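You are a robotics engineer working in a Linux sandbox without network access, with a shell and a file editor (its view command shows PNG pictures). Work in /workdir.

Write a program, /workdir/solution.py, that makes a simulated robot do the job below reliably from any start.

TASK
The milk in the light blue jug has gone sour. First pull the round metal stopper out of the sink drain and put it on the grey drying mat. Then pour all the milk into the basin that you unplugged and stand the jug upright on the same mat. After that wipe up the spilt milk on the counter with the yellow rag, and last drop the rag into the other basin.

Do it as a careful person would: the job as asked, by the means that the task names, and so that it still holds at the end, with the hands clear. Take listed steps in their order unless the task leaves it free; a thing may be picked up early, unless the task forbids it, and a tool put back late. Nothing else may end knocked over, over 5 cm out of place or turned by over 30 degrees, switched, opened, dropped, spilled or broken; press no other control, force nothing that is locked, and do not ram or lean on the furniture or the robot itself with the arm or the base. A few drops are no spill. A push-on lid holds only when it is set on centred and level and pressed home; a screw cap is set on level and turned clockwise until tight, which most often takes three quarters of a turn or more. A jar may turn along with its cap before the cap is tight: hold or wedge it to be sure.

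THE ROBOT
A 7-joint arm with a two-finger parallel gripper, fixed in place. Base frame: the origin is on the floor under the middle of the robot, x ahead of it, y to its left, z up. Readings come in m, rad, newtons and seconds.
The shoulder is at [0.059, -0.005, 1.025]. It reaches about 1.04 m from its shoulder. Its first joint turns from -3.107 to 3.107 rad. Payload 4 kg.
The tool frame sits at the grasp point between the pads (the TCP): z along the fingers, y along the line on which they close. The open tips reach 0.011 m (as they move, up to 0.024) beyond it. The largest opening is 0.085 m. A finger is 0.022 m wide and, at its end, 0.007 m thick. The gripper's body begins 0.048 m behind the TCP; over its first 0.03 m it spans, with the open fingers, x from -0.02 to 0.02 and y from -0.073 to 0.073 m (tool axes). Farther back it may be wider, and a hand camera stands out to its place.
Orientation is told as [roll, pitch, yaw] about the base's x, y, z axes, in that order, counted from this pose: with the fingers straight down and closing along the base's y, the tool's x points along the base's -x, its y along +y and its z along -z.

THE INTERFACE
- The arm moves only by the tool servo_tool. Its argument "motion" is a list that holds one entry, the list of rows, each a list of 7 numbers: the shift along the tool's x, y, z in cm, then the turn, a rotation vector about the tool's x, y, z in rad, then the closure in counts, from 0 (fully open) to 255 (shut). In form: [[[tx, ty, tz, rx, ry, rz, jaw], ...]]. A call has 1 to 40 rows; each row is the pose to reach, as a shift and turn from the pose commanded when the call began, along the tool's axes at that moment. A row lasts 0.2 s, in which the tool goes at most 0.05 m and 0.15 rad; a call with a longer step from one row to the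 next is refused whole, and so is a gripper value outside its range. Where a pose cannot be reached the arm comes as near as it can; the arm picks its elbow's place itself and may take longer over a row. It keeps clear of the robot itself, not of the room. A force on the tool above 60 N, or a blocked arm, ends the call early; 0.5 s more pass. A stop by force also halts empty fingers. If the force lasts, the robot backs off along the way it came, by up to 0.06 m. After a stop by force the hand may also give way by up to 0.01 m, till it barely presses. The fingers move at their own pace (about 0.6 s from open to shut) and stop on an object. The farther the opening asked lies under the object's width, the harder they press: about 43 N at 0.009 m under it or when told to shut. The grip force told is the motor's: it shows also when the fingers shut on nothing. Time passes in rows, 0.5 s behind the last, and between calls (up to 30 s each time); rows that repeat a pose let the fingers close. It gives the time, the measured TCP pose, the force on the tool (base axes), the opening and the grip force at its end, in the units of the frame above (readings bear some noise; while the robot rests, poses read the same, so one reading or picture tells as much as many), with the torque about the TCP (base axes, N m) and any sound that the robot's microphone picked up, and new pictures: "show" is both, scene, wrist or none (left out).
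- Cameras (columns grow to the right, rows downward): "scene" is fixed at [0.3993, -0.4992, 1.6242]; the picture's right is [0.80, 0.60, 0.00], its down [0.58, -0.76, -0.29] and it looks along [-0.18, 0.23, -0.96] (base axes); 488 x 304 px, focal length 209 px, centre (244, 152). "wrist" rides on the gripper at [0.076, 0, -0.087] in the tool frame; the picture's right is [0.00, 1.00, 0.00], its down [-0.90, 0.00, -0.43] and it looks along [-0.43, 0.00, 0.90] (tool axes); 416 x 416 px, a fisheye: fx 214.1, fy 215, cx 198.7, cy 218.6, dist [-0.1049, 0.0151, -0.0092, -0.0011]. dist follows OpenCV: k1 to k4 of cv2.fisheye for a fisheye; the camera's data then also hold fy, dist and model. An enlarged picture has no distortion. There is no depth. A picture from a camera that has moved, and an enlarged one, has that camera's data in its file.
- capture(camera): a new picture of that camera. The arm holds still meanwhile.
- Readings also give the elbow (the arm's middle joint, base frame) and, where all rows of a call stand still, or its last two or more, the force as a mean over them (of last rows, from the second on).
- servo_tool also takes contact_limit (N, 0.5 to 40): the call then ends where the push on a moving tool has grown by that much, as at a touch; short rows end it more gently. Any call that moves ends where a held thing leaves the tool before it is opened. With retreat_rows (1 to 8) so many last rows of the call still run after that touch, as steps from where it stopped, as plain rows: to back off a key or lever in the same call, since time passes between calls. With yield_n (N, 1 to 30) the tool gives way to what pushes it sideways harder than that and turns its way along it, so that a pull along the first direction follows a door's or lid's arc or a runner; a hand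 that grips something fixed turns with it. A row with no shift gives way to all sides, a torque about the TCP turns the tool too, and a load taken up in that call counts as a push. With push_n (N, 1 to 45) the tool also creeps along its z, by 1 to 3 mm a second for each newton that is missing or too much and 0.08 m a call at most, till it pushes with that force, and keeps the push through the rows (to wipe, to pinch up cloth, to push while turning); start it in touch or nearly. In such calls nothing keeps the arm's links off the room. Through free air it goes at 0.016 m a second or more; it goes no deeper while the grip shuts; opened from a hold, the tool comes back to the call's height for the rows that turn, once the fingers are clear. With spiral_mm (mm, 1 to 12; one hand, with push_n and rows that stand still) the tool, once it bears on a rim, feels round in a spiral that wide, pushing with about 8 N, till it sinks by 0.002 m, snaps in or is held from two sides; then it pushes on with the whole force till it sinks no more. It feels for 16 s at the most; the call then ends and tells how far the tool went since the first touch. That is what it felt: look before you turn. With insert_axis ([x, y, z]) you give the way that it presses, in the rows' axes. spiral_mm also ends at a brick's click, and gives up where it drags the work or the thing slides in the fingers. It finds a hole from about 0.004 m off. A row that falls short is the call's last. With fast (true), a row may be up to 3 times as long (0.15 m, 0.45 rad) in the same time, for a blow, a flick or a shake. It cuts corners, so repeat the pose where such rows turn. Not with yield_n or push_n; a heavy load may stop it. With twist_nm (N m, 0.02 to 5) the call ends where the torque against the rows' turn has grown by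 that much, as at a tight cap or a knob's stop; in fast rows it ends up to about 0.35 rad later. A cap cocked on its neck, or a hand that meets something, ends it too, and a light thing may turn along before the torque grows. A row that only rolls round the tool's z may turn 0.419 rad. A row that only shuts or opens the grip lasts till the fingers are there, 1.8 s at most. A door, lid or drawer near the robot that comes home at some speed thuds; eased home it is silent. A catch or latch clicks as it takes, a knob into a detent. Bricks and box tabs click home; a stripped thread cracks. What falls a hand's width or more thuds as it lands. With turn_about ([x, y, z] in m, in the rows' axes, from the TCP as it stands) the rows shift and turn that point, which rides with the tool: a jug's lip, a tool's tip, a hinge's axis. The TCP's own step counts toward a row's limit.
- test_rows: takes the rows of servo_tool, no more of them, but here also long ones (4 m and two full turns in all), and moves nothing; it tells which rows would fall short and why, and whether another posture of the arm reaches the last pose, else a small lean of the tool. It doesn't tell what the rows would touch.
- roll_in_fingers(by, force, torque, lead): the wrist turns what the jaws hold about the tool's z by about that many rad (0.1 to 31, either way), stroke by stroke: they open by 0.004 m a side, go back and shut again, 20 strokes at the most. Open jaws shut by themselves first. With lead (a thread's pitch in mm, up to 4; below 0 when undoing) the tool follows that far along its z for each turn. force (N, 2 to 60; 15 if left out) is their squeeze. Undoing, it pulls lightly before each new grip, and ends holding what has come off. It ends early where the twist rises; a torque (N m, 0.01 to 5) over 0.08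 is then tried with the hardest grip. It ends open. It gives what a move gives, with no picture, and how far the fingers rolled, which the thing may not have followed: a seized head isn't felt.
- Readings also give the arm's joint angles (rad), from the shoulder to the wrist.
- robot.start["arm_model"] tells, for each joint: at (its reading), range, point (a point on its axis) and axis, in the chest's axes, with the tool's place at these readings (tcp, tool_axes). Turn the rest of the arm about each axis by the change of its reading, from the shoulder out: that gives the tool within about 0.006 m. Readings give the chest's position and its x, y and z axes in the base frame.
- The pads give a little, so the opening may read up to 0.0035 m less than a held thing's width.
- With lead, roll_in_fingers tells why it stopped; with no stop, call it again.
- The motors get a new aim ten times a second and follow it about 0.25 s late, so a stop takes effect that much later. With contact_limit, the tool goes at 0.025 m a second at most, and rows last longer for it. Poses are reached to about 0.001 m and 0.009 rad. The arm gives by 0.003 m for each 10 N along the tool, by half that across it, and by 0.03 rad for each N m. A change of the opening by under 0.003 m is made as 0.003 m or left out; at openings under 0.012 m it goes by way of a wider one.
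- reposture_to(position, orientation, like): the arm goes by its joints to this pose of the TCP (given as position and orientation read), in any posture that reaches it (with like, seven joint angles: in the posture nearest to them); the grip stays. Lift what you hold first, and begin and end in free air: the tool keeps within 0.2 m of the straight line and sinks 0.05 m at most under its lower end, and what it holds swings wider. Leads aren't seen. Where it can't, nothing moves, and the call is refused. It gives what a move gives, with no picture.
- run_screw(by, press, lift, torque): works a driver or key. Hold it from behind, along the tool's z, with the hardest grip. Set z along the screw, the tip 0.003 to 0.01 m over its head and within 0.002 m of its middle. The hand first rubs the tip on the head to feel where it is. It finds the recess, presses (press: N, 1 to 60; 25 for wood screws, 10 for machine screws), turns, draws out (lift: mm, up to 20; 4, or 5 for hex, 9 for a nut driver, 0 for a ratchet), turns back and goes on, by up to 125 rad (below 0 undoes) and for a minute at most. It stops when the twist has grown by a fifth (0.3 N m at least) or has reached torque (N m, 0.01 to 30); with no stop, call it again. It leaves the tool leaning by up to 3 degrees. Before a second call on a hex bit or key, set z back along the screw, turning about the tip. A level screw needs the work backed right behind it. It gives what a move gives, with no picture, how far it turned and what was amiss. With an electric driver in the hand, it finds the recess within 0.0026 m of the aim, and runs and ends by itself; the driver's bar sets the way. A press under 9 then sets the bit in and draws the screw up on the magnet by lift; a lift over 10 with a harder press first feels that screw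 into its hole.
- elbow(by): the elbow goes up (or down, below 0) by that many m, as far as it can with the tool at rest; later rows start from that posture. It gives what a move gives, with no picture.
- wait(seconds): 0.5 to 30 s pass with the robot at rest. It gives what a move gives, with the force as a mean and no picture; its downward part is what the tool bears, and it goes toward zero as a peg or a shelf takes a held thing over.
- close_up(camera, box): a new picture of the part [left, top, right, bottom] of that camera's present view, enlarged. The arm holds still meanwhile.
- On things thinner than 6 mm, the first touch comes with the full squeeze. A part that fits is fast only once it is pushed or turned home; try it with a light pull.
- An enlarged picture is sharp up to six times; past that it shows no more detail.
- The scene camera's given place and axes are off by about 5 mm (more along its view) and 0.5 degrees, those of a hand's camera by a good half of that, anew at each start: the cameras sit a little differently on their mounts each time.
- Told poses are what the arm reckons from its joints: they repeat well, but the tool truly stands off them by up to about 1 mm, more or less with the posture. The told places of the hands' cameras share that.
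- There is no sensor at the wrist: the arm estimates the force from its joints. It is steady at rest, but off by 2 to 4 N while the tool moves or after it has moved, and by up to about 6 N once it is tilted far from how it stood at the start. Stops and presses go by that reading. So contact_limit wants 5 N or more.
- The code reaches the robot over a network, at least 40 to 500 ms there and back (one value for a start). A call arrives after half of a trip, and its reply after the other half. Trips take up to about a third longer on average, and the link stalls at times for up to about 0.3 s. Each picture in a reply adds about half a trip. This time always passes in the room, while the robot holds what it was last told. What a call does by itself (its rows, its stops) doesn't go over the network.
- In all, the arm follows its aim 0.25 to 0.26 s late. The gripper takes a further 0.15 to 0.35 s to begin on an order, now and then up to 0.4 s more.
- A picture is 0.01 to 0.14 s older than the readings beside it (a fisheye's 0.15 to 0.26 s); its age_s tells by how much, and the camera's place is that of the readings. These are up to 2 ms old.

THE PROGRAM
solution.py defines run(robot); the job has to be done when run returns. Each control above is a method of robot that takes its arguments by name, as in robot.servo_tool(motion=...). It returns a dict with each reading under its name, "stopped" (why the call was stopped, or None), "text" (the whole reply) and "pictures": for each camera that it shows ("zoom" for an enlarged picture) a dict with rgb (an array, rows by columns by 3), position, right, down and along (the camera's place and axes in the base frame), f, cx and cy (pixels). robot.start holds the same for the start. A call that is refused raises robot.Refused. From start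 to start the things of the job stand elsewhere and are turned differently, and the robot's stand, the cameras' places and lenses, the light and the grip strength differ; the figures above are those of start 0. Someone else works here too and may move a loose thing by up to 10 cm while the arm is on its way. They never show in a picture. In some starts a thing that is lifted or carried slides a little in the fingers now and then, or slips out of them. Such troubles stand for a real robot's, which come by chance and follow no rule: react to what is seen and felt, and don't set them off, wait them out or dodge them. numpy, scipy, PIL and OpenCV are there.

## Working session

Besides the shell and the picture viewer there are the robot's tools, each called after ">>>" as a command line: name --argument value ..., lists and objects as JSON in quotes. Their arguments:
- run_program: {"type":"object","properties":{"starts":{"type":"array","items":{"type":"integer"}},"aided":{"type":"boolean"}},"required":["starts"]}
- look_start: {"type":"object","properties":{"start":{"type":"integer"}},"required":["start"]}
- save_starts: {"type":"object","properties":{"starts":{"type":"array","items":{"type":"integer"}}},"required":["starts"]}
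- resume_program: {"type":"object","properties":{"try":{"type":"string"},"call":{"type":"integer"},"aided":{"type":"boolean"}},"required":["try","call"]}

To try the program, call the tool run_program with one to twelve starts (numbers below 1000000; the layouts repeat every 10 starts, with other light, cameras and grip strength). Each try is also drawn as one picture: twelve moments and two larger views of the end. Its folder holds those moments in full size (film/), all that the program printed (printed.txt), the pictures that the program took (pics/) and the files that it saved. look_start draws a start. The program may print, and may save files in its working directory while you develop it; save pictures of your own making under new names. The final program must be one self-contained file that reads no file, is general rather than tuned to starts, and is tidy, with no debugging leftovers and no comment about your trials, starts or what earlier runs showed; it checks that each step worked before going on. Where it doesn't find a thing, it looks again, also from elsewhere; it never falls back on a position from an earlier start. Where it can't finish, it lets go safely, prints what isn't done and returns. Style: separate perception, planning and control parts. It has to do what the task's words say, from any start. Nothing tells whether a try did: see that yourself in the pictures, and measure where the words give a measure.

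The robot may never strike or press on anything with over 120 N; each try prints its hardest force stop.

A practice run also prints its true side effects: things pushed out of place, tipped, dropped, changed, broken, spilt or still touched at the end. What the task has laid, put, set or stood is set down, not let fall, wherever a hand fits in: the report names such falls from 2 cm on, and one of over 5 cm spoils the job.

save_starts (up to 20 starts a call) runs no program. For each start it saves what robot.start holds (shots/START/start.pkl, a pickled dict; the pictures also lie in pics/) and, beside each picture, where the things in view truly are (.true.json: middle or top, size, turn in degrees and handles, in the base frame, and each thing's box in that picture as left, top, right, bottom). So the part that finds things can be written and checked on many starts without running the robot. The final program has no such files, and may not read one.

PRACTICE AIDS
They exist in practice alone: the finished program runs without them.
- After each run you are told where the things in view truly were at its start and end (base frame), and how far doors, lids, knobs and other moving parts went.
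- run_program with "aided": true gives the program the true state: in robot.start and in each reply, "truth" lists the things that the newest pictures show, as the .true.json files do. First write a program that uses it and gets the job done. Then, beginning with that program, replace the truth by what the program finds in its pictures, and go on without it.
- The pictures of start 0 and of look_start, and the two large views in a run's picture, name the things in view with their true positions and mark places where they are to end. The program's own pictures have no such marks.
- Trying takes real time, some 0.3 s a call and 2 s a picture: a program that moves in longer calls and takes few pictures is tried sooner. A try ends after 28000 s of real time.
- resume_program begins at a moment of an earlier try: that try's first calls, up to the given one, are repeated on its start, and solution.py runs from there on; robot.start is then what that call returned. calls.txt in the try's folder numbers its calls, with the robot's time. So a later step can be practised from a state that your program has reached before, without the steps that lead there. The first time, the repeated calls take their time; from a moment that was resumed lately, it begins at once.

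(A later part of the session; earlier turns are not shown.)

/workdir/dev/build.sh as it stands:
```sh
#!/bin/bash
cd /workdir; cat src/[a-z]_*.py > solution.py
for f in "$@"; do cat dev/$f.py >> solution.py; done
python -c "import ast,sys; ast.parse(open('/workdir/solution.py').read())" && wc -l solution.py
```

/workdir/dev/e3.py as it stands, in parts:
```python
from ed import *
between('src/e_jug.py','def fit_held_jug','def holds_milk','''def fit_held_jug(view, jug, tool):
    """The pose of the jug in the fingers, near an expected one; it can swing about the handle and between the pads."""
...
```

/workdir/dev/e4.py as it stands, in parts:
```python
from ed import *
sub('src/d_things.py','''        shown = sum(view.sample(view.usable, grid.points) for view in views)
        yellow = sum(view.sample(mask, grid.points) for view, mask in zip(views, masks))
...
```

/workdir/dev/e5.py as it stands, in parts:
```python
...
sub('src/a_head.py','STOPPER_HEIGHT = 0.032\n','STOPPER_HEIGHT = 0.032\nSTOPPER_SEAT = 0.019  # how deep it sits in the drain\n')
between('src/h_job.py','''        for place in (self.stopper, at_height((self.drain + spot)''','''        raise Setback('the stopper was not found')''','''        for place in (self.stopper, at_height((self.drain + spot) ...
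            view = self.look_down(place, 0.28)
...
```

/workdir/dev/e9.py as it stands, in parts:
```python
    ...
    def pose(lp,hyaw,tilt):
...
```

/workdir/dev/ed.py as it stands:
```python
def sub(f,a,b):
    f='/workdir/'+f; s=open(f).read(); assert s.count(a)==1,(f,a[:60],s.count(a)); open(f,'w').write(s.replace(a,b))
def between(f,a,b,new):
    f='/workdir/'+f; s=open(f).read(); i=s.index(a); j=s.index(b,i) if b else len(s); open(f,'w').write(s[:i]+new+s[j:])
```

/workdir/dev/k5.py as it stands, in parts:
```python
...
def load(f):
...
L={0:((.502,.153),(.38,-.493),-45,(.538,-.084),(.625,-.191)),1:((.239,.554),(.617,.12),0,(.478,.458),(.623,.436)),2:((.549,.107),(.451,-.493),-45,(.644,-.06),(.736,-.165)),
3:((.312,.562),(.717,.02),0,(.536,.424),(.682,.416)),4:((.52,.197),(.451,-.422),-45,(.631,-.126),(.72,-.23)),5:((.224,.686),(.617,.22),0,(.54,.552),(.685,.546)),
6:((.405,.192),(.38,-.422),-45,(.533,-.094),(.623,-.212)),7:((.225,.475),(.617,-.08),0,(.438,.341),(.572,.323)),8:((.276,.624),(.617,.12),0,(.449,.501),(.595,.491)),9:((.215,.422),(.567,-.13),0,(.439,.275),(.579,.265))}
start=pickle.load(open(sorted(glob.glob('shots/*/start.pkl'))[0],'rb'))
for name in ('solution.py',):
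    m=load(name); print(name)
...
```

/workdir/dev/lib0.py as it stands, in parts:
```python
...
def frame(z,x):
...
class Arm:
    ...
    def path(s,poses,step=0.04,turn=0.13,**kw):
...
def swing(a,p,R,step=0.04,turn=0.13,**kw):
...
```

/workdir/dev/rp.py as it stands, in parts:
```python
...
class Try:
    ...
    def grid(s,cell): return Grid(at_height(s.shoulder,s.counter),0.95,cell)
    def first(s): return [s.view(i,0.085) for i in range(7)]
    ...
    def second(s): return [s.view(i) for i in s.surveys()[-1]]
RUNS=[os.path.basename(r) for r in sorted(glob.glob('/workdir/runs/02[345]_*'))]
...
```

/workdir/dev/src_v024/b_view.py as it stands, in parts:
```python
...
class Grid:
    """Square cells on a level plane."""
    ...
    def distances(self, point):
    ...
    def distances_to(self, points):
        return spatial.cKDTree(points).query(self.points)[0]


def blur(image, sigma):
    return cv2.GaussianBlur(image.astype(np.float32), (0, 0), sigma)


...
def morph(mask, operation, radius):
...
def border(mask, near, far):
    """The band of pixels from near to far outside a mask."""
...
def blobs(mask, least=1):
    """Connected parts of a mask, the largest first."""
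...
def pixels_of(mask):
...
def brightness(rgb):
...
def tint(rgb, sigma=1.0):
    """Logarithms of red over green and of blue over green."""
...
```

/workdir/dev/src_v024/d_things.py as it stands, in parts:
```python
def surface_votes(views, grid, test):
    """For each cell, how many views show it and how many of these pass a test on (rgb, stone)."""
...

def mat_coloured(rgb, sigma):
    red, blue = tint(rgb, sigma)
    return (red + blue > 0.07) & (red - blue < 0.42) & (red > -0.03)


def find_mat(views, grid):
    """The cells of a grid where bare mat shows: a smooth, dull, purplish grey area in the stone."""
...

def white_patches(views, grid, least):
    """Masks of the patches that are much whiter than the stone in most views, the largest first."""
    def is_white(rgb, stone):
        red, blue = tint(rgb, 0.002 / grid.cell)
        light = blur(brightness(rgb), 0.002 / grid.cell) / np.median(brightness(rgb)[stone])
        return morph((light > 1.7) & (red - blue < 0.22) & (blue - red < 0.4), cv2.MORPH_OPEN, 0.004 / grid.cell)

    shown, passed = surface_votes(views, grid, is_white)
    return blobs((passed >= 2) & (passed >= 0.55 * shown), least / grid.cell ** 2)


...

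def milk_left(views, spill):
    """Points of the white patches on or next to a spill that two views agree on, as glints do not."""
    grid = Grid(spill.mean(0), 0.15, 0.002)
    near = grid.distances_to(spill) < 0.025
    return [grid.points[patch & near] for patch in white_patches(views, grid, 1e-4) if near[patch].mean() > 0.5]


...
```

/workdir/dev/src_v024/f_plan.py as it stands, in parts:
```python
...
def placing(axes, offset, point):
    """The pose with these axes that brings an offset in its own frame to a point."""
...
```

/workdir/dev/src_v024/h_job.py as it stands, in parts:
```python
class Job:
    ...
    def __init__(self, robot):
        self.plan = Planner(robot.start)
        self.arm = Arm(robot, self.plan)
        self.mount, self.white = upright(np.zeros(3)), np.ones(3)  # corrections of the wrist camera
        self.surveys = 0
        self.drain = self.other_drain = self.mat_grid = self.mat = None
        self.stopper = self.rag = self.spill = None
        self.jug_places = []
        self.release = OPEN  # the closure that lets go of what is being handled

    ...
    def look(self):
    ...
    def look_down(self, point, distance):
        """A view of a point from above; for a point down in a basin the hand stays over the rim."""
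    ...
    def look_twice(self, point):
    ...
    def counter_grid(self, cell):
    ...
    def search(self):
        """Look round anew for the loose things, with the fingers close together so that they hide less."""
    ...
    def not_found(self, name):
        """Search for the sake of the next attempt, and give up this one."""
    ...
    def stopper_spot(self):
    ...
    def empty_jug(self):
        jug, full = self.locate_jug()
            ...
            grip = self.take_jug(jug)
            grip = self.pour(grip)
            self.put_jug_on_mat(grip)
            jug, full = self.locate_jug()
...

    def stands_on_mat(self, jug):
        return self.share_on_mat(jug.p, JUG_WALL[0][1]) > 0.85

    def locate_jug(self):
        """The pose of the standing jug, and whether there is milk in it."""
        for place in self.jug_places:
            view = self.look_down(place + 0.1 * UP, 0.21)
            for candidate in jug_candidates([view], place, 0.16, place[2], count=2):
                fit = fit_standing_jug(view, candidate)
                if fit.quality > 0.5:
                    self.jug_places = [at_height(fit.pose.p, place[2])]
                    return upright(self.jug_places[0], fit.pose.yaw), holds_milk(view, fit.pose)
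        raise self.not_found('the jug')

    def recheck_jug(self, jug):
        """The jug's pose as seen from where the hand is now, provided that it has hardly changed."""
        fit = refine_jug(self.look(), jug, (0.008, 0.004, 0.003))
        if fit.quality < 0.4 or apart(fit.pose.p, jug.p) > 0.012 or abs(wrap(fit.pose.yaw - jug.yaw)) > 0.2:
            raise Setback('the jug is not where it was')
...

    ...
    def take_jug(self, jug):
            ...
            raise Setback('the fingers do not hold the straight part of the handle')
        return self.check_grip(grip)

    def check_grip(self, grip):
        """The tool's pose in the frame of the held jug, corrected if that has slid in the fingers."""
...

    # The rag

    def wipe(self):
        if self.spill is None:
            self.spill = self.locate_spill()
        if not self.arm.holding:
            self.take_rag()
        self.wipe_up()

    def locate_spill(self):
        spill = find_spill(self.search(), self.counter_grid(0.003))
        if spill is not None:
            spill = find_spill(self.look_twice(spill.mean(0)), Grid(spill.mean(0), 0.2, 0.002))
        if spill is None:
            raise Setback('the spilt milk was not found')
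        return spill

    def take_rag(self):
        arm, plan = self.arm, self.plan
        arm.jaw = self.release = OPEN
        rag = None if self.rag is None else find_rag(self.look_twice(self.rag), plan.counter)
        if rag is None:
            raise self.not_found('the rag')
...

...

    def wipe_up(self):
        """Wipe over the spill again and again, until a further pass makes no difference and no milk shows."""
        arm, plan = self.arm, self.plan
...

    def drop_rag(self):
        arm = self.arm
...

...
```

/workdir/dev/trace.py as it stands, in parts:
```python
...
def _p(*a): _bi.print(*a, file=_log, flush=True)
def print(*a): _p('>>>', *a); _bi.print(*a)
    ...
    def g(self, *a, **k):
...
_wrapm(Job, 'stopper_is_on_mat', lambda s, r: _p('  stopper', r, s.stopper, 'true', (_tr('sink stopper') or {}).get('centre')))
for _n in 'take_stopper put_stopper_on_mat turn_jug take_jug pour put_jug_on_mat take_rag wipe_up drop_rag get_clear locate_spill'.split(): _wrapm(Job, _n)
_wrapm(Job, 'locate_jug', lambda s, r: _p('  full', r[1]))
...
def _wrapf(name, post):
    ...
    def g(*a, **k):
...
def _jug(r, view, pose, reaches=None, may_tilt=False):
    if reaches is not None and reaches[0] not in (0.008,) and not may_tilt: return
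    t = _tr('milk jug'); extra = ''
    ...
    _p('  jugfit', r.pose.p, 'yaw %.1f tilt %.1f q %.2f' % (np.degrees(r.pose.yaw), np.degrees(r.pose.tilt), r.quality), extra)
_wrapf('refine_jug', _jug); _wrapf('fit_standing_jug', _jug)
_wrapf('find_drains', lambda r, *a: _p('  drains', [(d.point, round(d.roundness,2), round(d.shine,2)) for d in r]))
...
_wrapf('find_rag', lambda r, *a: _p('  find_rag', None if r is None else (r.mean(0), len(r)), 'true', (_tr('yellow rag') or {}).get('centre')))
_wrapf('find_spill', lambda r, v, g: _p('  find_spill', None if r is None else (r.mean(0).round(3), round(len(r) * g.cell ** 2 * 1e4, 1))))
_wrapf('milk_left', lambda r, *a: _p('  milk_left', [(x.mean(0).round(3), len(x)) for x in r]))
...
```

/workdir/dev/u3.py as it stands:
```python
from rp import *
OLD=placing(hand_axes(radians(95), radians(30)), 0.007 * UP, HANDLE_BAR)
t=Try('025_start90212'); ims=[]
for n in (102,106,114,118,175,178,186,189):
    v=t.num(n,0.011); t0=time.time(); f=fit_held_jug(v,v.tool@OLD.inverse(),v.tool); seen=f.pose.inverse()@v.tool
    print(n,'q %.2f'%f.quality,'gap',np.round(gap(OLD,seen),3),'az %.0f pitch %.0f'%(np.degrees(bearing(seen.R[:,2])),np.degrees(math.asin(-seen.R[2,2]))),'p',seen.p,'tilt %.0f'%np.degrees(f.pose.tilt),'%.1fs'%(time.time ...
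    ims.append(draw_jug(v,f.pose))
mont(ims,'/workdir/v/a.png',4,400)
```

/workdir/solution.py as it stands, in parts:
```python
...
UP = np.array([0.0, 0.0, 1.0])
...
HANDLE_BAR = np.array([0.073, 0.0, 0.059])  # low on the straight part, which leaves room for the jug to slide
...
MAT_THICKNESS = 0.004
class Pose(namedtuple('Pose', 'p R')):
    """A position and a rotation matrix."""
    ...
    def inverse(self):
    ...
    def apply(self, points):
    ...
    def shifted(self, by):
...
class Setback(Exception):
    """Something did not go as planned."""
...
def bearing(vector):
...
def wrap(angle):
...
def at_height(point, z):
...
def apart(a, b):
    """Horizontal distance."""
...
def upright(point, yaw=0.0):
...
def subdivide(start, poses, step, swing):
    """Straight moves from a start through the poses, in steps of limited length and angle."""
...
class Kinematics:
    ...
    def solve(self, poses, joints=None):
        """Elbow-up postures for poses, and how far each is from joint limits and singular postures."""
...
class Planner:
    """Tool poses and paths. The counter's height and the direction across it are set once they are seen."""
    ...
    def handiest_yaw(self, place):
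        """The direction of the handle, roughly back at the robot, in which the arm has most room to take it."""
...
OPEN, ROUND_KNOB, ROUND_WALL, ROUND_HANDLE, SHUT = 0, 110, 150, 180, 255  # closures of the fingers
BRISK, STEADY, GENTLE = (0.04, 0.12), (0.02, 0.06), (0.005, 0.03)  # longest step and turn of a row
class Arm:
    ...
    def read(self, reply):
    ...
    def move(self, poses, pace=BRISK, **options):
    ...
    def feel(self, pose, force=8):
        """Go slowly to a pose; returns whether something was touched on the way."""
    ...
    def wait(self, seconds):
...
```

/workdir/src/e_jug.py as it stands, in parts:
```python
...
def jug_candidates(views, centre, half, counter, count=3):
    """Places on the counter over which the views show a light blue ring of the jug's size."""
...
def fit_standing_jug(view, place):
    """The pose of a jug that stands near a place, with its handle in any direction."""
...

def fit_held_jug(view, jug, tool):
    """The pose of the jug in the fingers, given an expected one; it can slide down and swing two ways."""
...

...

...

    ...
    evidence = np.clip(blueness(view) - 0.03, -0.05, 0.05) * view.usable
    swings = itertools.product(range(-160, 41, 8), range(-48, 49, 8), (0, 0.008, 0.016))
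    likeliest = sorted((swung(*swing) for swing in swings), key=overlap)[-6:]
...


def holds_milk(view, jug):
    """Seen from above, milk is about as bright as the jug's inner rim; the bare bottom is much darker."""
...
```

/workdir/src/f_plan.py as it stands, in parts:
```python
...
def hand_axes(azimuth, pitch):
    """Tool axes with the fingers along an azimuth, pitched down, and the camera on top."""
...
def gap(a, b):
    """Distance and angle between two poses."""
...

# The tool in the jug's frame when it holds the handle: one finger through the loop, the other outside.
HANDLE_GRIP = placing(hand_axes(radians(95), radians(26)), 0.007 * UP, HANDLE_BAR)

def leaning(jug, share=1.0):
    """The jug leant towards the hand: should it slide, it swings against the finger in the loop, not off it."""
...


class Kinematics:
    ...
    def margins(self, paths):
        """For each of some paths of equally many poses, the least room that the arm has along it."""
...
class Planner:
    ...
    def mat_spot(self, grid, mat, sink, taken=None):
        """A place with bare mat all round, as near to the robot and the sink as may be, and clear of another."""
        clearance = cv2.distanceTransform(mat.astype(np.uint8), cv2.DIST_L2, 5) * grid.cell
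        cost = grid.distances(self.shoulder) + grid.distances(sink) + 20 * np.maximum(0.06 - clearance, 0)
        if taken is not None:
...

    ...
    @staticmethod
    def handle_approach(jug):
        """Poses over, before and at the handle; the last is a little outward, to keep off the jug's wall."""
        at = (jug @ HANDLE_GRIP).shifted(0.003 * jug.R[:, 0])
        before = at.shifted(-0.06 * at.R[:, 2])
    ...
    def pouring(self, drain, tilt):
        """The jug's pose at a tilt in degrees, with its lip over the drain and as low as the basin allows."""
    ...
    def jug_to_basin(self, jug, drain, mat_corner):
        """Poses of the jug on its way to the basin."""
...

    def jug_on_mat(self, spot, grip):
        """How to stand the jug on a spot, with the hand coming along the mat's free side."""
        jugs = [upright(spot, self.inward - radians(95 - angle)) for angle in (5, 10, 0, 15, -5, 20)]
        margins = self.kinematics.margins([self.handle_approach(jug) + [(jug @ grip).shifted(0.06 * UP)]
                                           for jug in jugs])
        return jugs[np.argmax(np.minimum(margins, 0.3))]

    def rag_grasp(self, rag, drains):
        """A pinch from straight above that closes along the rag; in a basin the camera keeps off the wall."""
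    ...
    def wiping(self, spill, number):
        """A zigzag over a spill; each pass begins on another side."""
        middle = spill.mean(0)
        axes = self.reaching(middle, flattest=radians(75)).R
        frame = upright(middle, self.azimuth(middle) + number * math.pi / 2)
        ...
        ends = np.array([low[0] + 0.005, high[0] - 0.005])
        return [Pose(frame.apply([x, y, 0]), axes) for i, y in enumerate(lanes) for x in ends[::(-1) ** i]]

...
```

View /workdir/v/a.png

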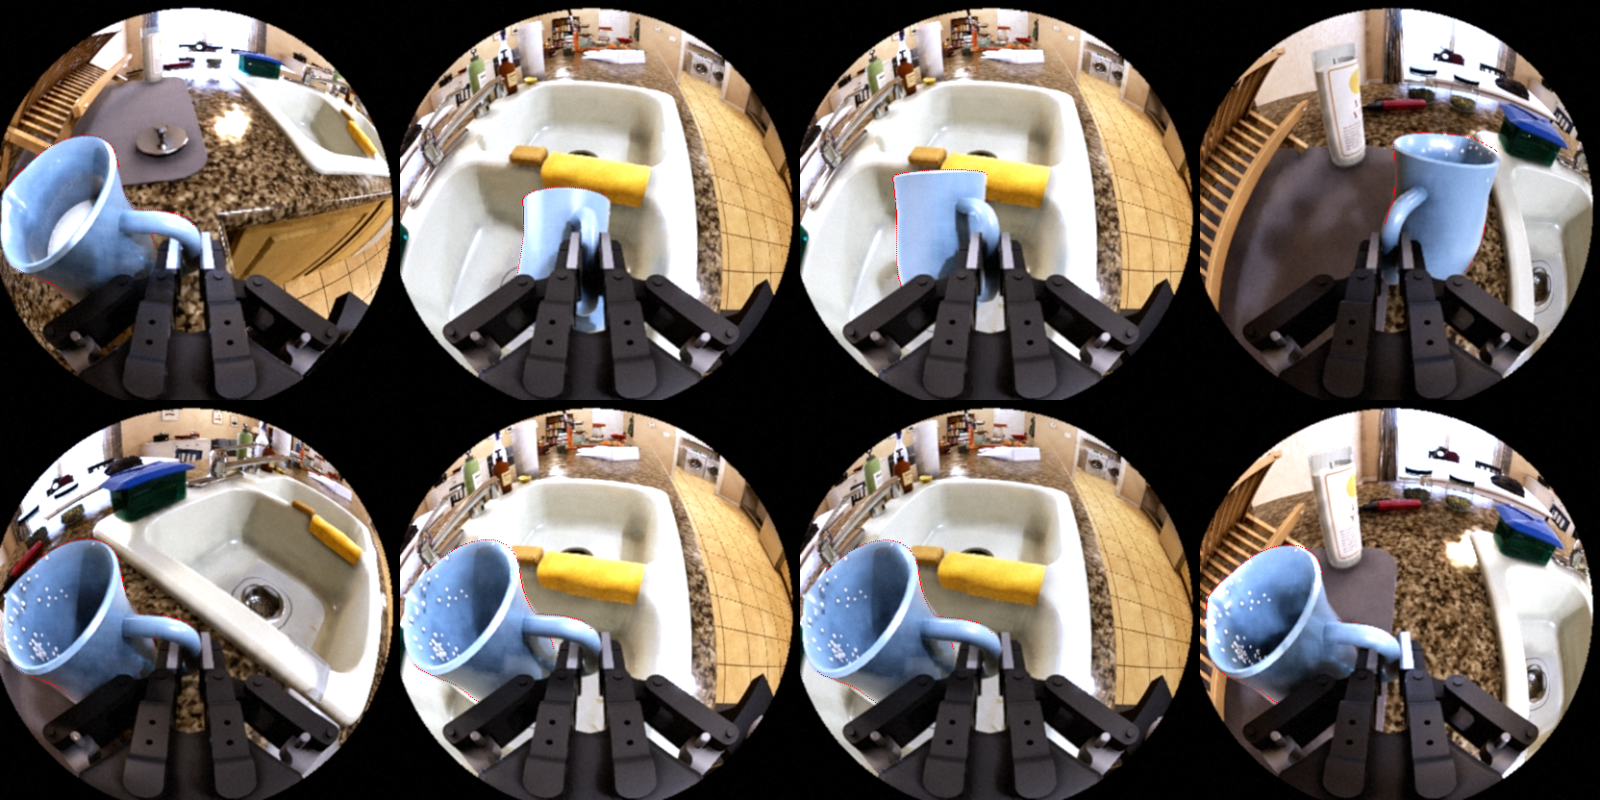

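```bash
cd /workdir; python - <<'EOF'
import sys; sys.path.insert(0,'dev')
from ed import *
# perception
sub('src/e_jug.py','itertools.product(range(-160, 41, 8), range(-48, 49, 8), (0, 0.008, 0.016))','itertools.product(range(-150, 151, 10), range(-70, 71, 10), (0, 0.01))')
sub('src/e_jug.py','''def fit_held_jug(view, jug, tool):''','''def find_jug(view, place):
    """The pose of the jug if a view shows it standing near a place, or None."""
    fits = (fit_standing_jug(view, candidate) for candidate in jug_candidates([view], place, 0.16, place[2], count=2))
    return next((fit.pose for fit in fits if fit.quality > 0.5), None)


def fit_held_jug(view, jug, tool):''')
sub('src/d_things.py','''def mat_coloured(rgb, sigma):''','''def bare_stone(views, grid):
    """The cells of a grid where most views show bare stone."""
    shown, passed = surface_votes(views, grid, lambda rgb, stone: stone)
    return passed > 0.6 * shown


def mat_coloured(rgb, sigma):''')
between('src/d_things.py','def white_patches','def milk_left','''def white_patches(views, grid, least, where=True):
    """Masks of the patches that are much whiter than the stone in most views, the largest first."""
    def is_white(rgb, stone):
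        red, blue = tint(rgb, 0.002 / grid.cell)
        light = blur(brightness(rgb), 0.002 / grid.cell) / np.median(brightness(rgb)[stone])
        return morph((light > 1.7) & (red - blue < 0.22) & (blue - red < 0.4), cv2.MORPH_OPEN, 0.004 / grid.cell)

    shown, passed = surface_votes(views, grid, is_white)
    return blobs((passed >= 2) & (passed >= 0.55 * shown) & where, least / grid.cell ** 2)


def fresh_puddles(views, grid, stone):
    """Points of the white patches where the stone was bare before, without their fringe, which may abut things."""
    depths = [grid.clearance(patch) for patch in white_patches(views, grid, 10e-4, stone)]
    return [grid.points[depth >= min(0.025, depth.max())] for depth in depths if depth.max() > 0.018]


def find_spill(views, grid, puddles):
    """Points of the largest compact white patch with bare stone all round it, leaving known puddles aside, or None."""
    shown, stony = surface_votes(views, grid, lambda rgb, stone: stone)
    elsewhere = np.all([grid.distances_to(puddle) > 0.04 for puddle in puddles], 0)
    for patch in white_patches(views, grid, 10e-4, elsewhere):
        around = border(patch, 0.015 / grid.cell, 0.04 / grid.cell) & elsewhere
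        short, long = np.sqrt(np.linalg.eigvalsh(np.cov(pixels_of(patch).T)))
        if stony[around].sum() > 0.8 * shown[around].sum() and long < 3 * short:
            return grid.points[patch]
    return None


''')
sub('src/b_view.py','''        return spatial.cKDTree(points).query(self.points)[0]
''','''        return spatial.cKDTree(points).query(self.points)[0]

    def clearance(self, mask):
        """How far inside a mask each cell lies."""
        return cv2.distanceTransform(mask.astype(np.uint8), cv2.DIST_L2, 5) * self.cell
''')
# planning
sub('src/f_plan.py','''        clearance = cv2.distanceTransform(mat.astype(np.uint8), cv2.DIST_L2, 5) * grid.cell
''','''        clearance = grid.clearance(mat)
''')
between('src/f_plan.py','# The tool in the jug','def leaning','''def handle_grip(azimuth):
    """The tool in the jug's frame when it holds the handle: one finger through the loop, the other outside."""
    return placing(hand_axes(azimuth, radians(26)), 0.007 * UP, HANDLE_BAR)


GRIP_AZIMUTH = radians(95)
HANDLE_GRIP = handle_grip(GRIP_AZIMUTH)


def workable(grip):
    """A grip much like this one, in which the hand stays off the counter while the jug stands on it."""
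    pitch = np.clip(-math.asin(grip.R[2, 2]), radians(10), radians(60))
    return Pose(grip.p, hand_axes(bearing(grip.R[:, 2]), pitch))


''')
sub('src/f_plan.py','''    def handle_approach(jug):
        """Poses over, before and at the handle; the last is a little outward, to keep off the jug's wall."""
        at = (jug @ HANDLE_GRIP).shifted''','''    def handle_approach(jug, grip=HANDLE_GRIP):
        """Poses over, before and at the handle; the last is a little outward, to keep off the jug's wall."""
        at = (jug @ handle_grip(bearing(grip.R[:, 2]))).shifted''')
between('src/f_plan.py','    def jug_on_mat','    def rag_grasp','''    def jug_on_mat(self, spot, grip):
        """How to stand the jug on a spot, with the hand along the mat's free side; both make up for any swing."""
        yaw = self.inward - GRIP_AZIMUTH - wrap(bearing(grip.R[:, 2]) - GRIP_AZIMUTH) / 2
        jugs = [upright(spot, yaw + radians(angle)) for angle in (5, 10, 0, 15, -5, 20)]
        paths = [self.handle_approach(jug, grip) + [leaning(jug.shifted(0.055 * UP)) @ grip] for jug in jugs]
        return jugs[np.argmax(np.minimum(self.kinematics.margins(paths), 0.3))]

''')
sub('src/f_plan.py','''        """A zigzag over a spill; each pass begins on another side."""
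        middle = spill.mean(0)
''','''        """A zigzag over a spill that hardly leaves it; each pass begins on another side."""
        def near_spill(point):
            nearest = min(spill, key=lambda other: apart(point, other))
            return nearest + (point - nearest) * min(1.0, 0.01 / (apart(point, nearest) + 1e-9))

        middle = spill.mean(0)
''')
sub('src/f_plan.py','''        return [Pose(frame.apply([x, y, 0]), axes) for i, y in enumerate(lanes) for x in ends[::(-1) ** i]]''',
'''        return [Pose(near_spill(frame.apply([x, y, 0])), axes) for i, y in enumerate(lanes) for x in ends[::(-1) ** i]]''')
# control
s=open('src/h_job.py').read().replace('self.mat_grid','self.grid'); open('src/h_job.py','w').write(s)
sub('src/h_job.py','''        self.drain = self.other_drain = self.grid = self.mat = None
        self.stopper = self.rag = self.spill = None
        self.jug_places = []
''','''        self.drain = self.other_drain = self.stopper = self.rag = None
        self.grid = self.mat = self.stone = None  # a grid on the counter, and what its cells showed at first
        self.jug_places, self.spills = [], []
''')
sub('src/h_job.py','''        self.mat = find_mat(views, self.grid)
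''','''        self.mat, self.stone = find_mat(views, self.grid), bare_stone(views, self.grid)
''')
sub('src/h_job.py','''            grip = self.pour(grip)
''','''            self.pour(grip)
''')
between('src/h_job.py','    def locate_jug','    def recheck_jug','''    def locate_jug(self):
        """The pose of the standing jug, and whether there is milk in it, which shows only from straight above."""
        for place in self.jug_places:
            for _ in range(3):
                view = self.look_down(place + 0.1 * UP, 0.21)
                jug = find_jug(view, place)
                if jug is None:
                    break
                place, off = at_height(jug.p, place[2]), apart(jug.p, place)
                if off < 0.03:
                    self.jug_places = [place]
                    return upright(place, jug.yaw), holds_milk(view, jug)
        raise self.not_found('the jug')

''')
between('src/h_job.py','        return self.check_grip(grip)\n\n    def check_grip','    # The rag','''        if gap(grip, self.check_grip(grip))[1] > radians(15):
            raise Setback('the jug has swung in the fingers')
        return grip

    def check_grip(self, grip):
        """The tool's pose in the frame of the held jug, corrected if that has slid or swung in the fingers."""
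        view = self.look()
        if not self.arm.holding:
            raise Setback('the jug has left the fingers')
        fit = fit_held_jug(view, self.arm.pose @ grip.inverse(), self.arm.pose)
        seen = fit.pose.inverse() @ self.arm.pose
        distance, angle = gap(grip, seen)
        return grip if fit.quality < 0.45 or (distance < 0.008 and angle < radians(6)) else workable(seen)

    def pour(self, grip):
        """Carry the jug to the unplugged basin, empty it and bring it upright again."""
        def tilting(first, last, step):
            return [plan.pouring(self.drain, tilt) @ grip for tilt in np.arange(first, last + step / 2, step)]

        arm, plan = self.arm, self.plan
        way = plan.jug_to_basin(arm.pose @ grip.inverse(), self.drain, self.stopper_spot())
        arm.move([jug @ grip for jug in way], STEADY)
        if not arm.holding:
            raise Setback('the jug has left the fingers')
        arm.move(tilting(0, 39, 3) + tilting(40, 115, 1.5))
        arm.wait(4)
        arm.move(tilting(115, 0, -5))

    def put_jug_on_mat(self, grip):
        """Bring the jug over the mat, correct for how it hangs there, and set it down."""
        arm, plan = self.arm, self.plan
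        spot = plan.mat_spot(self.grid, self.mat, self.drain, taken=self.stopper) + MAT_THICKNESS * UP
        self.jug_places.insert(0, spot)
        for _ in range(2):
            grip = self.check_grip(grip)
            jug = plan.jug_on_mat(spot, grip)
            arm.move([leaning(jug.shifted(0.055 * UP)) @ grip], STEADY)
        down = jug @ grip
        arm.move([leaning(jug.shifted(0.022 * UP)) @ grip, down.shifted(0.015 * UP)], STEADY)
        if arm.feel(down.shifted(-0.003 * UP), 6) and arm.pose.p[2] > down.p[2] + 0.005:
            arm.feel(down.shifted(-0.003 * UP), 8)
        arm.grip(ROUND_HANDLE)
        over, before, at = plan.handle_approach(jug, grip)
        arm.move([at], GENTLE)
        arm.move([before, over], STEADY)

''')
between('src/h_job.py','    def wipe(self)','    def take_rag','''    def wipe(self):
        self.spills = self.spills or self.locate_spills()
        if not self.arm.holding:
            self.take_rag()
        while self.spills:
            self.wipe_up(self.spills[0])
            del self.spills[0]

    def locate_spills(self):
        """The milk that was spilt at the start, and any puddles that have come about since."""
        views = self.search()
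        puddles = fresh_puddles(views, self.grid, self.stone & (self.grid.distances(self.jug_spot()) > 0.13))
        spill = find_spill(views, self.counter_grid(0.003), puddles)
        if spill is not None:
            spill = find_spill(self.look_twice(spill.mean(0)), Grid(spill.mean(0), 0.2, 0.002), puddles)
        if spill is None:
            raise Setback('the spilt milk was not found')
        return [spill] + puddles

''')
sub('src/h_job.py','''        spot = plan.mat_spot(self.grid, self.mat, self.drain, taken=self.stopper) + MAT_THICKNESS * UP
''','''        spot = self.jug_spot()
''')
sub('src/h_job.py','''    def stands_on_mat(self, jug):''','''    def jug_spot(self):
        return self.plan.mat_spot(self.grid, self.mat, self.drain, taken=self.stopper) + MAT_THICKNESS * UP

    def stands_on_mat(self, jug):''')
s=open('src/h_job.py').read(); i=s.index('    def wipe_up(self):'); j=s.index('    def drop_rag')
s=s[:i]+s[i:j].replace('def wipe_up(self):','def wipe_up(self, spill):').replace('self.spill','spill').replace('over the spill again','over a spill again')+s[j:]; open('src/h_job.py','w').write(s)
EOF
dev/build.sh; python -m pyflakes solution.py; awk 'length>120' solution.py; cd dev; python u3.py; cd ..; python dev/k5.py
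```

```text
1558 solution.py
102 q 0.91 gap [0.008 0.049] az 93 pitch 32 p [ 0.074 -0.013  0.065] tilt 2 0.1s
106 q 1.00 gap [0.007 1.61 ] az 157 pitch -42 p [ 0.076 -0.006  0.056] tilt 72 1.0s
114 q 0.97 gap [0.011 1.173] az 141 pitch -21 p [ 0.083 -0.008  0.058] tilt 51 1.1s
118 q 0.70 gap [0.017 2.118] az -145 pitch 7 p [0.086 0.006 0.065] tilt 23 1.2s
175 q 0.85 gap [0.008 0.035] az 94 pitch 32 p [ 0.074 -0.012  0.068] tilt 1 0.1s
178 q 0.84 gap [0.009 0.028] az 94 pitch 31 p [ 0.075 -0.012  0.069] tilt 1 0.1s
186 q 0.82 gap [0.007 0.022] az 94 pitch 31 p [ 0.075 -0.01   0.068] tilt 1 0.1s
189 q 0.87 gap [0.009 0.008] az 95 pitch 30 p [ 0.074 -0.009  0.071] tilt 2 0.1s
solution.py
0 yaw -160 take 0.32/0.36-0.43 carry 0.15/0.32-0.45 pour 0.47/0.41-0.51 tomat 0.12/0.31-0.45 off 0.19/0.29-0.35
1 yaw -150 take 0.33/0.40-0.45 carry 0.22/0.34-0.43 pour 0.11/0.39-0.50 tomat 0.27/0.42-0.45 off 0.46/0.40-0.45
2 yaw -160 take 0.36/0.39-0.45 carry 0.30/0.37-0.48 pour 0.48/0.45-0.55 tomat 0.30/0.40-0.48 off 0.38/0.38-0.43
3 yaw -150 take 0.38/0.43-0.47 carry 0.29/0.35-0.50 pour 0.26/0.47-0.57 tomat 0.35/0.44-0.50 off 0.49/0.42-0.47
4 yaw -160 take 0.33/0.39-0.45 carry 0.30/0.37-0.44 pour 0.41/0.40-0.50 tomat 0.28/0.40-0.44 off 0.38/0.38-0.43
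5 yaw -150 take 0.37/0.51-0.54 carry 0.20/0.44-0.49 pour 0.09/0.42-0.52 tomat 0.24/0.45-0.57 off 0.72/0.53-0.57
6 yaw -165 take 0.14/0.33-0.41 carry 0.10/0.32-0.40 pour 0.39/0.36-0.47 tomat 0.10/0.31-0.40 off 0.19/0.28-0.35
7 yaw -150 take 0.31/0.34-0.39 carry 0.06/0.30-0.43 pour 0.20/0.39-0.49 tomat 0.33/0.34-0.43 off 0.30/0.32-0.38
8 yaw -150 take 0.37/0.47-0.51 carry 0.20/0.36-0.45 pour 0.11/0.39-0.50 tomat 0.27/0.43-0.48 off 0.54/0.43-0.48
9 yaw -150 take 0.20/0.29-0.36 carry -0.04/0.28-0.40 pour 0.20/0.35-0.46 tomat 0.19/0.30-0.40 off 0.20/0.28-0.34
python3.13: No module named pyflakes
```

```bash
cd /workdir; cat > dev/k7.py <<'EOF'
exec(open('/workdir/dev/k5.py').read().split("for name in")[0])
np.set_printoptions(precision=2,suppress=True,linewidth=200)
for name in ('dev/solution_v024.py','solution.py'):
    m=load(name); print(name)
    for k in (9,7,6):
        jp,dr,inw,st,sp=L[k]
        plan=m.Planner(start); plan.counter=.915; plan.inward=radians(inw); G=m.HANDLE_GRIP
        place=np.r_[jp,.915]; drain=np.r_[dr,.745]; yaw=plan.handiest_yaw(place); jug=m.upright(place,yaw)
        way=[j@G for j in plan.jug_to_basin(jug.shifted([0,0,.015]),drain,np.r_[st,.935])]
        rows=m.subdivide(way[0],way,.03,.1); j=None; out=[]
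        for r in rows:
            j,room=plan.kinematics.solve([r],j); out.append((room[0],r.p,j[0].copy()))
        print(k,len(way),'rooms',np.array([o[0] for o in out])); print('   worst',*min(out,key=lambda o:o[0]))
print(plan.kinematics.limits.T)
EOF
python dev/k7.py; cd dev; cat > u4.py <<'EOF'
from rp import *
for r in RUNS[int(sys.argv[1])::2]:
    t=Try(r); g=t.grid(0.004); a,b=t.first(),t.second()
    stone=bare_stone(a,g); P=fresh_puddles(b,g,stone); s=find_spill(b,t.grid(0.003),P)
    d=[round(float(g.clearance(p).max()),3) for p in white_patches(b,g,2e-4,stone)]
    print(r,[(len(p),p.mean(0)) for p in P],None if s is None else round(len(s)*.09),'depths',max(d,default=0),flush=True)
EOF
(python u4.py 0 > /tmp/a0 2>&1 & python u4.py 1 > /tmp/a1 2>&1; wait); cat /tmp/a0 /tmp/a1 | cut -c5- | tr '\n' ';'
```

```text
dev/solution_v024.py
9 3 rooms [0.4  0.4  0.39 0.38 0.37 0.35 0.33 0.33 0.33 0.31 0.3  0.29 0.29 0.3  0.31 0.33 0.35 0.38 0.41 0.45]
   worst 0.2918849955384002 [0.34 0.06 1.03] [ 0.72  0.27 -0.52  2.24  0.93  1.54 -2.64]
7 3 rooms [0.45 0.41 0.39 0.37 0.36 0.35 0.37 0.39 0.41 0.4  0.39 0.38 0.38 0.38 0.38 0.39 0.4  0.42 0.44 0.47 0.51]
   worst 0.35000242231735834 [0.27 0.27 1.03] [ 1.13  0.45 -0.77  2.05  1.05  1.69 -2.65]
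6 3 rooms [0.35 0.35 0.35 0.36 0.36 0.36 0.36 0.35 0.33 0.32 0.31 0.31 0.31 0.32 0.33 0.35 0.38 0.41 0.44]
   worst 0.311241100856716 [ 0.33 -0.15  1.03] [ 0.25  0.26 -0.18  2.2   0.93  1.46 -2.56]
solution.py
9 3 rooms [ 0.12  0.1   0.07  0.05  0.03  0.01 -0.01 -0.02 -0.04 -0.04 -0.04 -0.03 -0.01  0.01  0.04  0.07  0.11  0.15  0.2   0.25  0.3   0.35]
   worst -0.040492532305643536 [0.28 0.19 1.03] [ 1.17  0.68 -0.78  2.22  0.95  1.96 -3.09]
7 3 rooms [0.16 0.13 0.11 0.1  0.1  0.08 0.06 0.06 0.06 0.06 0.08 0.1  0.12 0.15 0.19 0.23 0.27 0.32 0.36 0.36]
   worst 0.056575997133512246 [0.31 0.22 1.03] [ 1.14  0.65 -0.76  2.28  1.15  1.9  -3.  ]
6 3 rooms [0.1  0.1  0.1  0.1  0.11 0.12 0.14 0.14 0.15 0.15 0.17 0.19 0.21 0.24 0.27 0.3  0.34 0.38 0.43]
   worst 0.09613958240043363 [0.35 0.09 1.03] [ 0.85  0.63 -0.57  2.17  1.    1.86 -2.96]
[[-3.05 -2.2  -3.05  0.03 -3.05 -2.04 -3.05]
 [ 3.05  2.2   3.05  2.53  3.05  2.04  3.05]]
start50 [] 68 depths 0.006;start52 [] 68 depths 0.008;start54 [] 73 depths 0.006;start56 [] 71 depths 0.011;start58 [] 66 depths 0.004;start60 [] 69 depths 0.006;start62 [] 67 depths 0.009;start64 [] 73 depths 0.006;start66 [] 72 depths 0.011;start68 [] 64 depths 0;start155533 [] 71 depths 0;start333905 [] 70 depths 0;start48271 [] 71 depths 0.004;start687128 [] 65 depths 0.004;start90212 [(239, array([ 0.51 , -0.159,  0.915]))] 69 depths 0.052;start51 [] 69 depths 0;start53 [] 70 depths 0;start55 [] 70 depths 0.004;start57 [] 70 depths 0;start59 [] 67 depths 0.008;start61 [] 70 depths 0;start63 [] 69 depths 0;start65 [] 72 depths 0;start67 [] 70 depths 0;start69 [] 67 depths 0.008;start271834 [] 70 depths 0.006;start420646 [] 71 depths 0.011;start518977 [] 71 depths 0;start7310 [] 69 depths 0.006;start940359 [] 67 depths 0.009;
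```

```bash
cd /workdir; python - <<'EOF'
import sys; sys.path.insert(0,'dev')
from ed import *
sub('dev/trace.py','get_clear locate_spill','get_clear locate_spills')
sub('dev/trace.py',"lambda r, v, g: _p('  find_spill'","lambda r, v, g, p: _p('  puddles', [(len(x), x.mean(0)) for x in p], 'find_spill'")
sub('dev/trace.py',"if reaches is not None and reaches[0] not in (0.008,) and not may_tilt: return","if reaches is not None and reaches[0] not in (0.008,): return")
sub('dev/trace.py',"_wrapf('refine_jug', _jug);","""def _held(r, view, jug, tool):
    _jug(r, view, jug); g = r.pose.inverse() @ tool
    _p('  HELD az %.0f pitch %.0f' % (np.degrees(bearing(g.R[:, 2])), -np.degrees(math.asin(g.R[2, 2]))), g.p, 'q %.2f' % r.quality)
_wrapf('fit_held_jug', _held); _wrapf('refine_jug', _jug);""")
EOF
dev/build.sh trace; cat dev/lg.sh
```

```text
1642 solution.py
#!/bin/bash
sed -E 's/ T \[[^]]*\] w/ w/; s/ t [0-9.]+ p/ p/; s/\["stopped.*//; s/\[.mean force.*//' "$1/log.txt" | grep -v '^STOP'
```

>>> run_program --starts '[90212,59,57,56]'

```text
start 90212: the program ran to its end; ended at 402 s after 194 calls; force stops 0; side effects: none; picture: runs/038_start90212/film.png
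truly, at the start (base frame, m): sink stopper middle [0.451, -0.493, 0.742], turned -45.0 degrees; drying mat middle [0.867, -0.059, 0.917], turned -46.0 degrees; milk jug middle [0.549, 0.107, 0.975], turned -52.0 degrees; washing-up sink middle [0.451, -0.493, 0.811], turned -45.0 degrees; yellow rag middle [0.246, -0.566, 0.915], its own corners [[0.169, -0.528, 0.884], [0.278, -0.639, 0.881], [0.324, -0.602, 0.896], [0.215, -0.49, 0.894]], 47% lying open; disposer sink middle [0.171, -0.772, 0.824], turned -45.0 degrees; loofah scrubber middle [0.33, -0.646, 0.938]
truly, at the end (base frame, m): sink stopper middle [0.644, -0.061, 0.935], turned -18.0 degrees; drying mat middle [0.867, -0.059, 0.917], turned -46.0 degrees; milk jug middle [0.742, -0.168, 0.979], turned -133.0 degrees; washing-up sink middle [0.451, -0.493, 0.811], turned -45.0 degrees; yellow rag middle [0.165, -0.653, 0.758], its own corners [[0.148, -0.723, 0.748], [0.243, -0.645, 0.748], [0.194, -0.603, 0.748], [0.131, -0.659, 0.75]], 49% lying open; disposer sink middle [0.171, -0.772, 0.824], turned -45.0 degrees; loofah scrubber middle [0.33, -0.646, 0.938]
truly, parts that move: faucet lever turns from 0 (shut) to 28 (open) degrees: -0 at the start, -0 to -0 on the way, -0 at the end; range front right burner dial turns from 0 (shut) to 240 (open) degrees: 0 at the start, 0 to 0 on the way, 0 at the end; faucet spout turns from -45 (shut) to 45 (open) degrees: 33 at the start, 33 to 33 on the way, 33 at the end; faucet mixer turns from -40 (shut) to 40 (open) degrees: 30 at the start, 30 to 30 on the way, 30 at the end; disposer plate turns from 0 (shut) to 360 (open) degrees: 0 at the start, 0 to 0 on the way, 0 at the end; narrow drawer slides from 0 (shut) to 420 (open) mm: 0 at the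 start, 0 to 0 on the way, 0 at the end; hand soap pump slides from 0 (shut) to 13 (open) mm: -0 at the start, -0 to -0 on the way, -0 at the end
All steps are done.

start 59: the program ran to its end; ended at 192 s after 97 calls; force stops 0; side effects: none; picture: runs/038_start59/film.png
truly, at the start (base frame, m): sink stopper middle [0.567, -0.13, 0.742], turned 0.0 degrees; drying mat middle [0.555, 0.436, 0.917], turned -1.0 degrees; milk jug middle [0.215, 0.422, 0.975], turned 90.0 degrees; washing-up sink middle [0.567, -0.13, 0.811], turned 0.0 degrees; yellow rag middle [0.474, -0.326, 0.915], its own corners [[0.393, -0.354, 0.884], [0.548, -0.356, 0.881], [0.554, -0.297, 0.896], [0.398, -0.294, 0.894]], 47% lying open; disposer sink middle [0.567, -0.525, 0.824], turned 0.0 degrees
truly, at the end (base frame, m): sink stopper middle [0.447, 0.276, 0.935], turned 34.0 degrees; drying mat middle [0.555, 0.436, 0.917], turned -1.0 degrees; milk jug middle [0.222, 0.405, 0.975], turned -76.0 degrees; washing-up sink middle [0.567, -0.13, 0.811], turned 0.0 degrees; yellow rag middle [0.474, -0.326, 0.915], its own corners [[0.393, -0.354, 0.884], [0.548, -0.356, 0.881], [0.554, -0.297, 0.896], [0.398, -0.294, 0.894]], 47% lying open; disposer sink middle [0.567, -0.525, 0.824], turned 0.0 degrees; glass candle middle [0.11, 0.63, 0.993], turned 0.0 degrees; narrow drawer middle [0.065, 0.483, 0.765], slid to 0.0 (shut 0.0, open 0.42); bamboo dish rack middle [0.568, 0.508, 1.046], turned -1.0 degrees
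truly, parts that move: range front right burner dial turns from 0 (shut) to 240 (open) degrees: 0 at the start, 0 to 0 on the way, 0 at the end; faucet lever turns from 0 (shut) to 28 (open) degrees: -0 at the start, -0 to -0 on the way, -0 at the end; faucet spout turns from -45 (shut) to 45 (open) degrees: 33 at the start, 33 to 33 on the way, 33 at the end; faucet mixer turns from -40 (shut) to 40 (open) degrees: 30 at the start, 30 to 30 on the way, 30 at the end; first sink cabinet door turns from 0 (shut) to 90 (open) degrees: 0 at the start, 0 to 0 on the way, 0 at the end; disposer plate turns from 0 (shut) to 360 (open) degrees: 0 at the start, 0 to 0 on the way, 0 at the end; narrow drawer slides from 0 (shut) to 420 (open) mm: 0 at the start, 0 to 0 on the way, 0 at the end
Setback: the arm fell short of a pose
Setback: the arm fell short of a pose
Setback: the arm fell short of a pose
Setback: the arm fell short of a pose
Setback: the arm fell short of a pose
Setback: the arm fell short of a pose
Setback: the arm fell short of a pose
Not done: pour the milk away and stand the jug on the mat; wipe up the spilt milk; drop the rag into the other basin.

start 57: the program ran to its end; ended at 371 s after 183 calls; force stops 0; side effects: none; picture: runs/038_start57/film.png
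truly, at the start (base frame, m): sink stopper middle [0.617, -0.08, 0.742], turned 0.0 degrees; drying mat middle [0.605, 0.498, 0.917], turned -1.0 degrees; milk jug middle [0.225, 0.475, 0.975], turned -71.0 degrees; washing-up sink middle [0.617, -0.08, 0.811], turned 0.0 degrees; yellow rag middle [0.524, -0.276, 0.915], its own corners [[0.443, -0.304, 0.884], [0.598, -0.306, 0.881], [0.604, -0.247, 0.896], [0.448, -0.244, 0.894]], 47% lying open; disposer sink middle [0.617, -0.475, 0.824], turned 0.0 degrees; loofah scrubber middle [0.64, -0.274, 0.938]
truly, at the end (base frame, m): sink stopper middle [0.435, 0.342, 0.935], turned 29.0 degrees; drying mat middle [0.605, 0.498, 0.917], turned -1.0 degrees; milk jug middle [0.577, 0.329, 0.979], turned -98.0 degrees; washing-up sink middle [0.617, -0.08, 0.811], turned 0.0 degrees; yellow rag middle [0.54, -0.396, 0.759], its own corners [[0.55, -0.441, 0.749], [0.566, -0.33, 0.749], [0.521, -0.356, 0.748], [0.501, -0.414, 0.748]], 46% lying open; disposer sink middle [0.617, -0.475, 0.824], turned 0.0 degrees; loofah scrubber middle [0.64, -0.274, 0.938]
truly, parts that move: faucet lever turns from 0 (shut) to 28 (open) degrees: -0 at the start, -0 to -0 on the way, -0 at the end; faucet spout turns from -45 (shut) to 45 (open) degrees: 33 at the start, 33 to 33 on the way, 33 at the end; faucet mixer turns from -40 (shut) to 40 (open) degrees: 30 at the start, 30 to 30 on the way, 30 at the end; first sink cabinet door turns from 0 (shut) to 90 (open) degrees: 0 at the start, 0 to 0 on the way, 0 at the end; disposer plate turns from 0 (shut) to 360 (open) degrees: 0 at the start, 0 to 0 on the way, 0 at the end; narrow drawer slides from 0 (shut) to 420 (open) mm: 0 at the start, 0 to 0 on the way, 0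 at the end
All steps are done.

start 56: the program ran to its end; ended at 430 s after 218 calls; force stops 0; side effects: none; picture: runs/038_start56/film.png
truly, at the start (base frame, m): sink stopper middle [0.38, -0.422, 0.742], turned -45.0 degrees; drying mat middle [0.762, -0.104, 0.917], turned -46.0 degrees; milk jug middle [0.405, 0.192, 0.975], turned 47.0 degrees; washing-up sink middle [0.38, -0.422, 0.811], turned -45.0 degrees; yellow rag middle [0.176, -0.495, 0.915], its own corners [[0.098, -0.457, 0.884], [0.207, -0.569, 0.881], [0.253, -0.531, 0.896], [0.145, -0.419, 0.894]], 47% lying open; disposer sink middle [0.101, -0.701, 0.824], turned -45.0 degrees; loofah scrubber middle [0.259, -0.576, 0.938]
truly, at the end (base frame, m): sink stopper middle [0.534, -0.095, 0.935], turned -18.0 degrees; drying mat middle [0.762, -0.104, 0.917], turned -46.0 degrees; milk jug middle [0.621, -0.209, 0.979], turned -143.0 degrees; washing-up sink middle [0.38, -0.422, 0.811], turned -45.0 degrees; yellow rag middle [0.099, -0.587, 0.757], its own corners [[0.072, -0.622, 0.749], [0.167, -0.571, 0.749], [0.084, -0.533, 0.748], [0.058, -0.563, 0.751]], 45% lying open; disposer sink middle [0.101, -0.701, 0.824], turned -45.0 degrees; loofah scrubber middle [0.259, -0.576, 0.938]; faucet lever middle [0.395, -0.712, 1.063], turned to -0.0 degrees (shut 0.0, open 28.0)
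truly, parts that move: faucet lever turns from 0 (shut) to 28 (open) degrees: -0 at the start, -0 to -0 on the way, -0 at the end; faucet spout turns from -45 (shut) to 45 (open) degrees: 33 at the start, 33 to 33 on the way, 33 at the end; faucet mixer turns from -40 (shut) to 40 (open) degrees: 30 at the start, 30 to 30 on the way, 30 at the end; range front right burner dial turns from 0 (shut) to 240 (open) degrees: 0 at the start, 0 to 0 on the way, 0 at the end; disposer plate turns from 0 (shut) to 360 (open) degrees: 0 at the start, 0 to 0 on the way, 0 at the end; narrow drawer slides from 0 (shut) to 420 (open) mm: 0 at the start, 0 to 0 on the way, 0 at the end
All steps are done.
```

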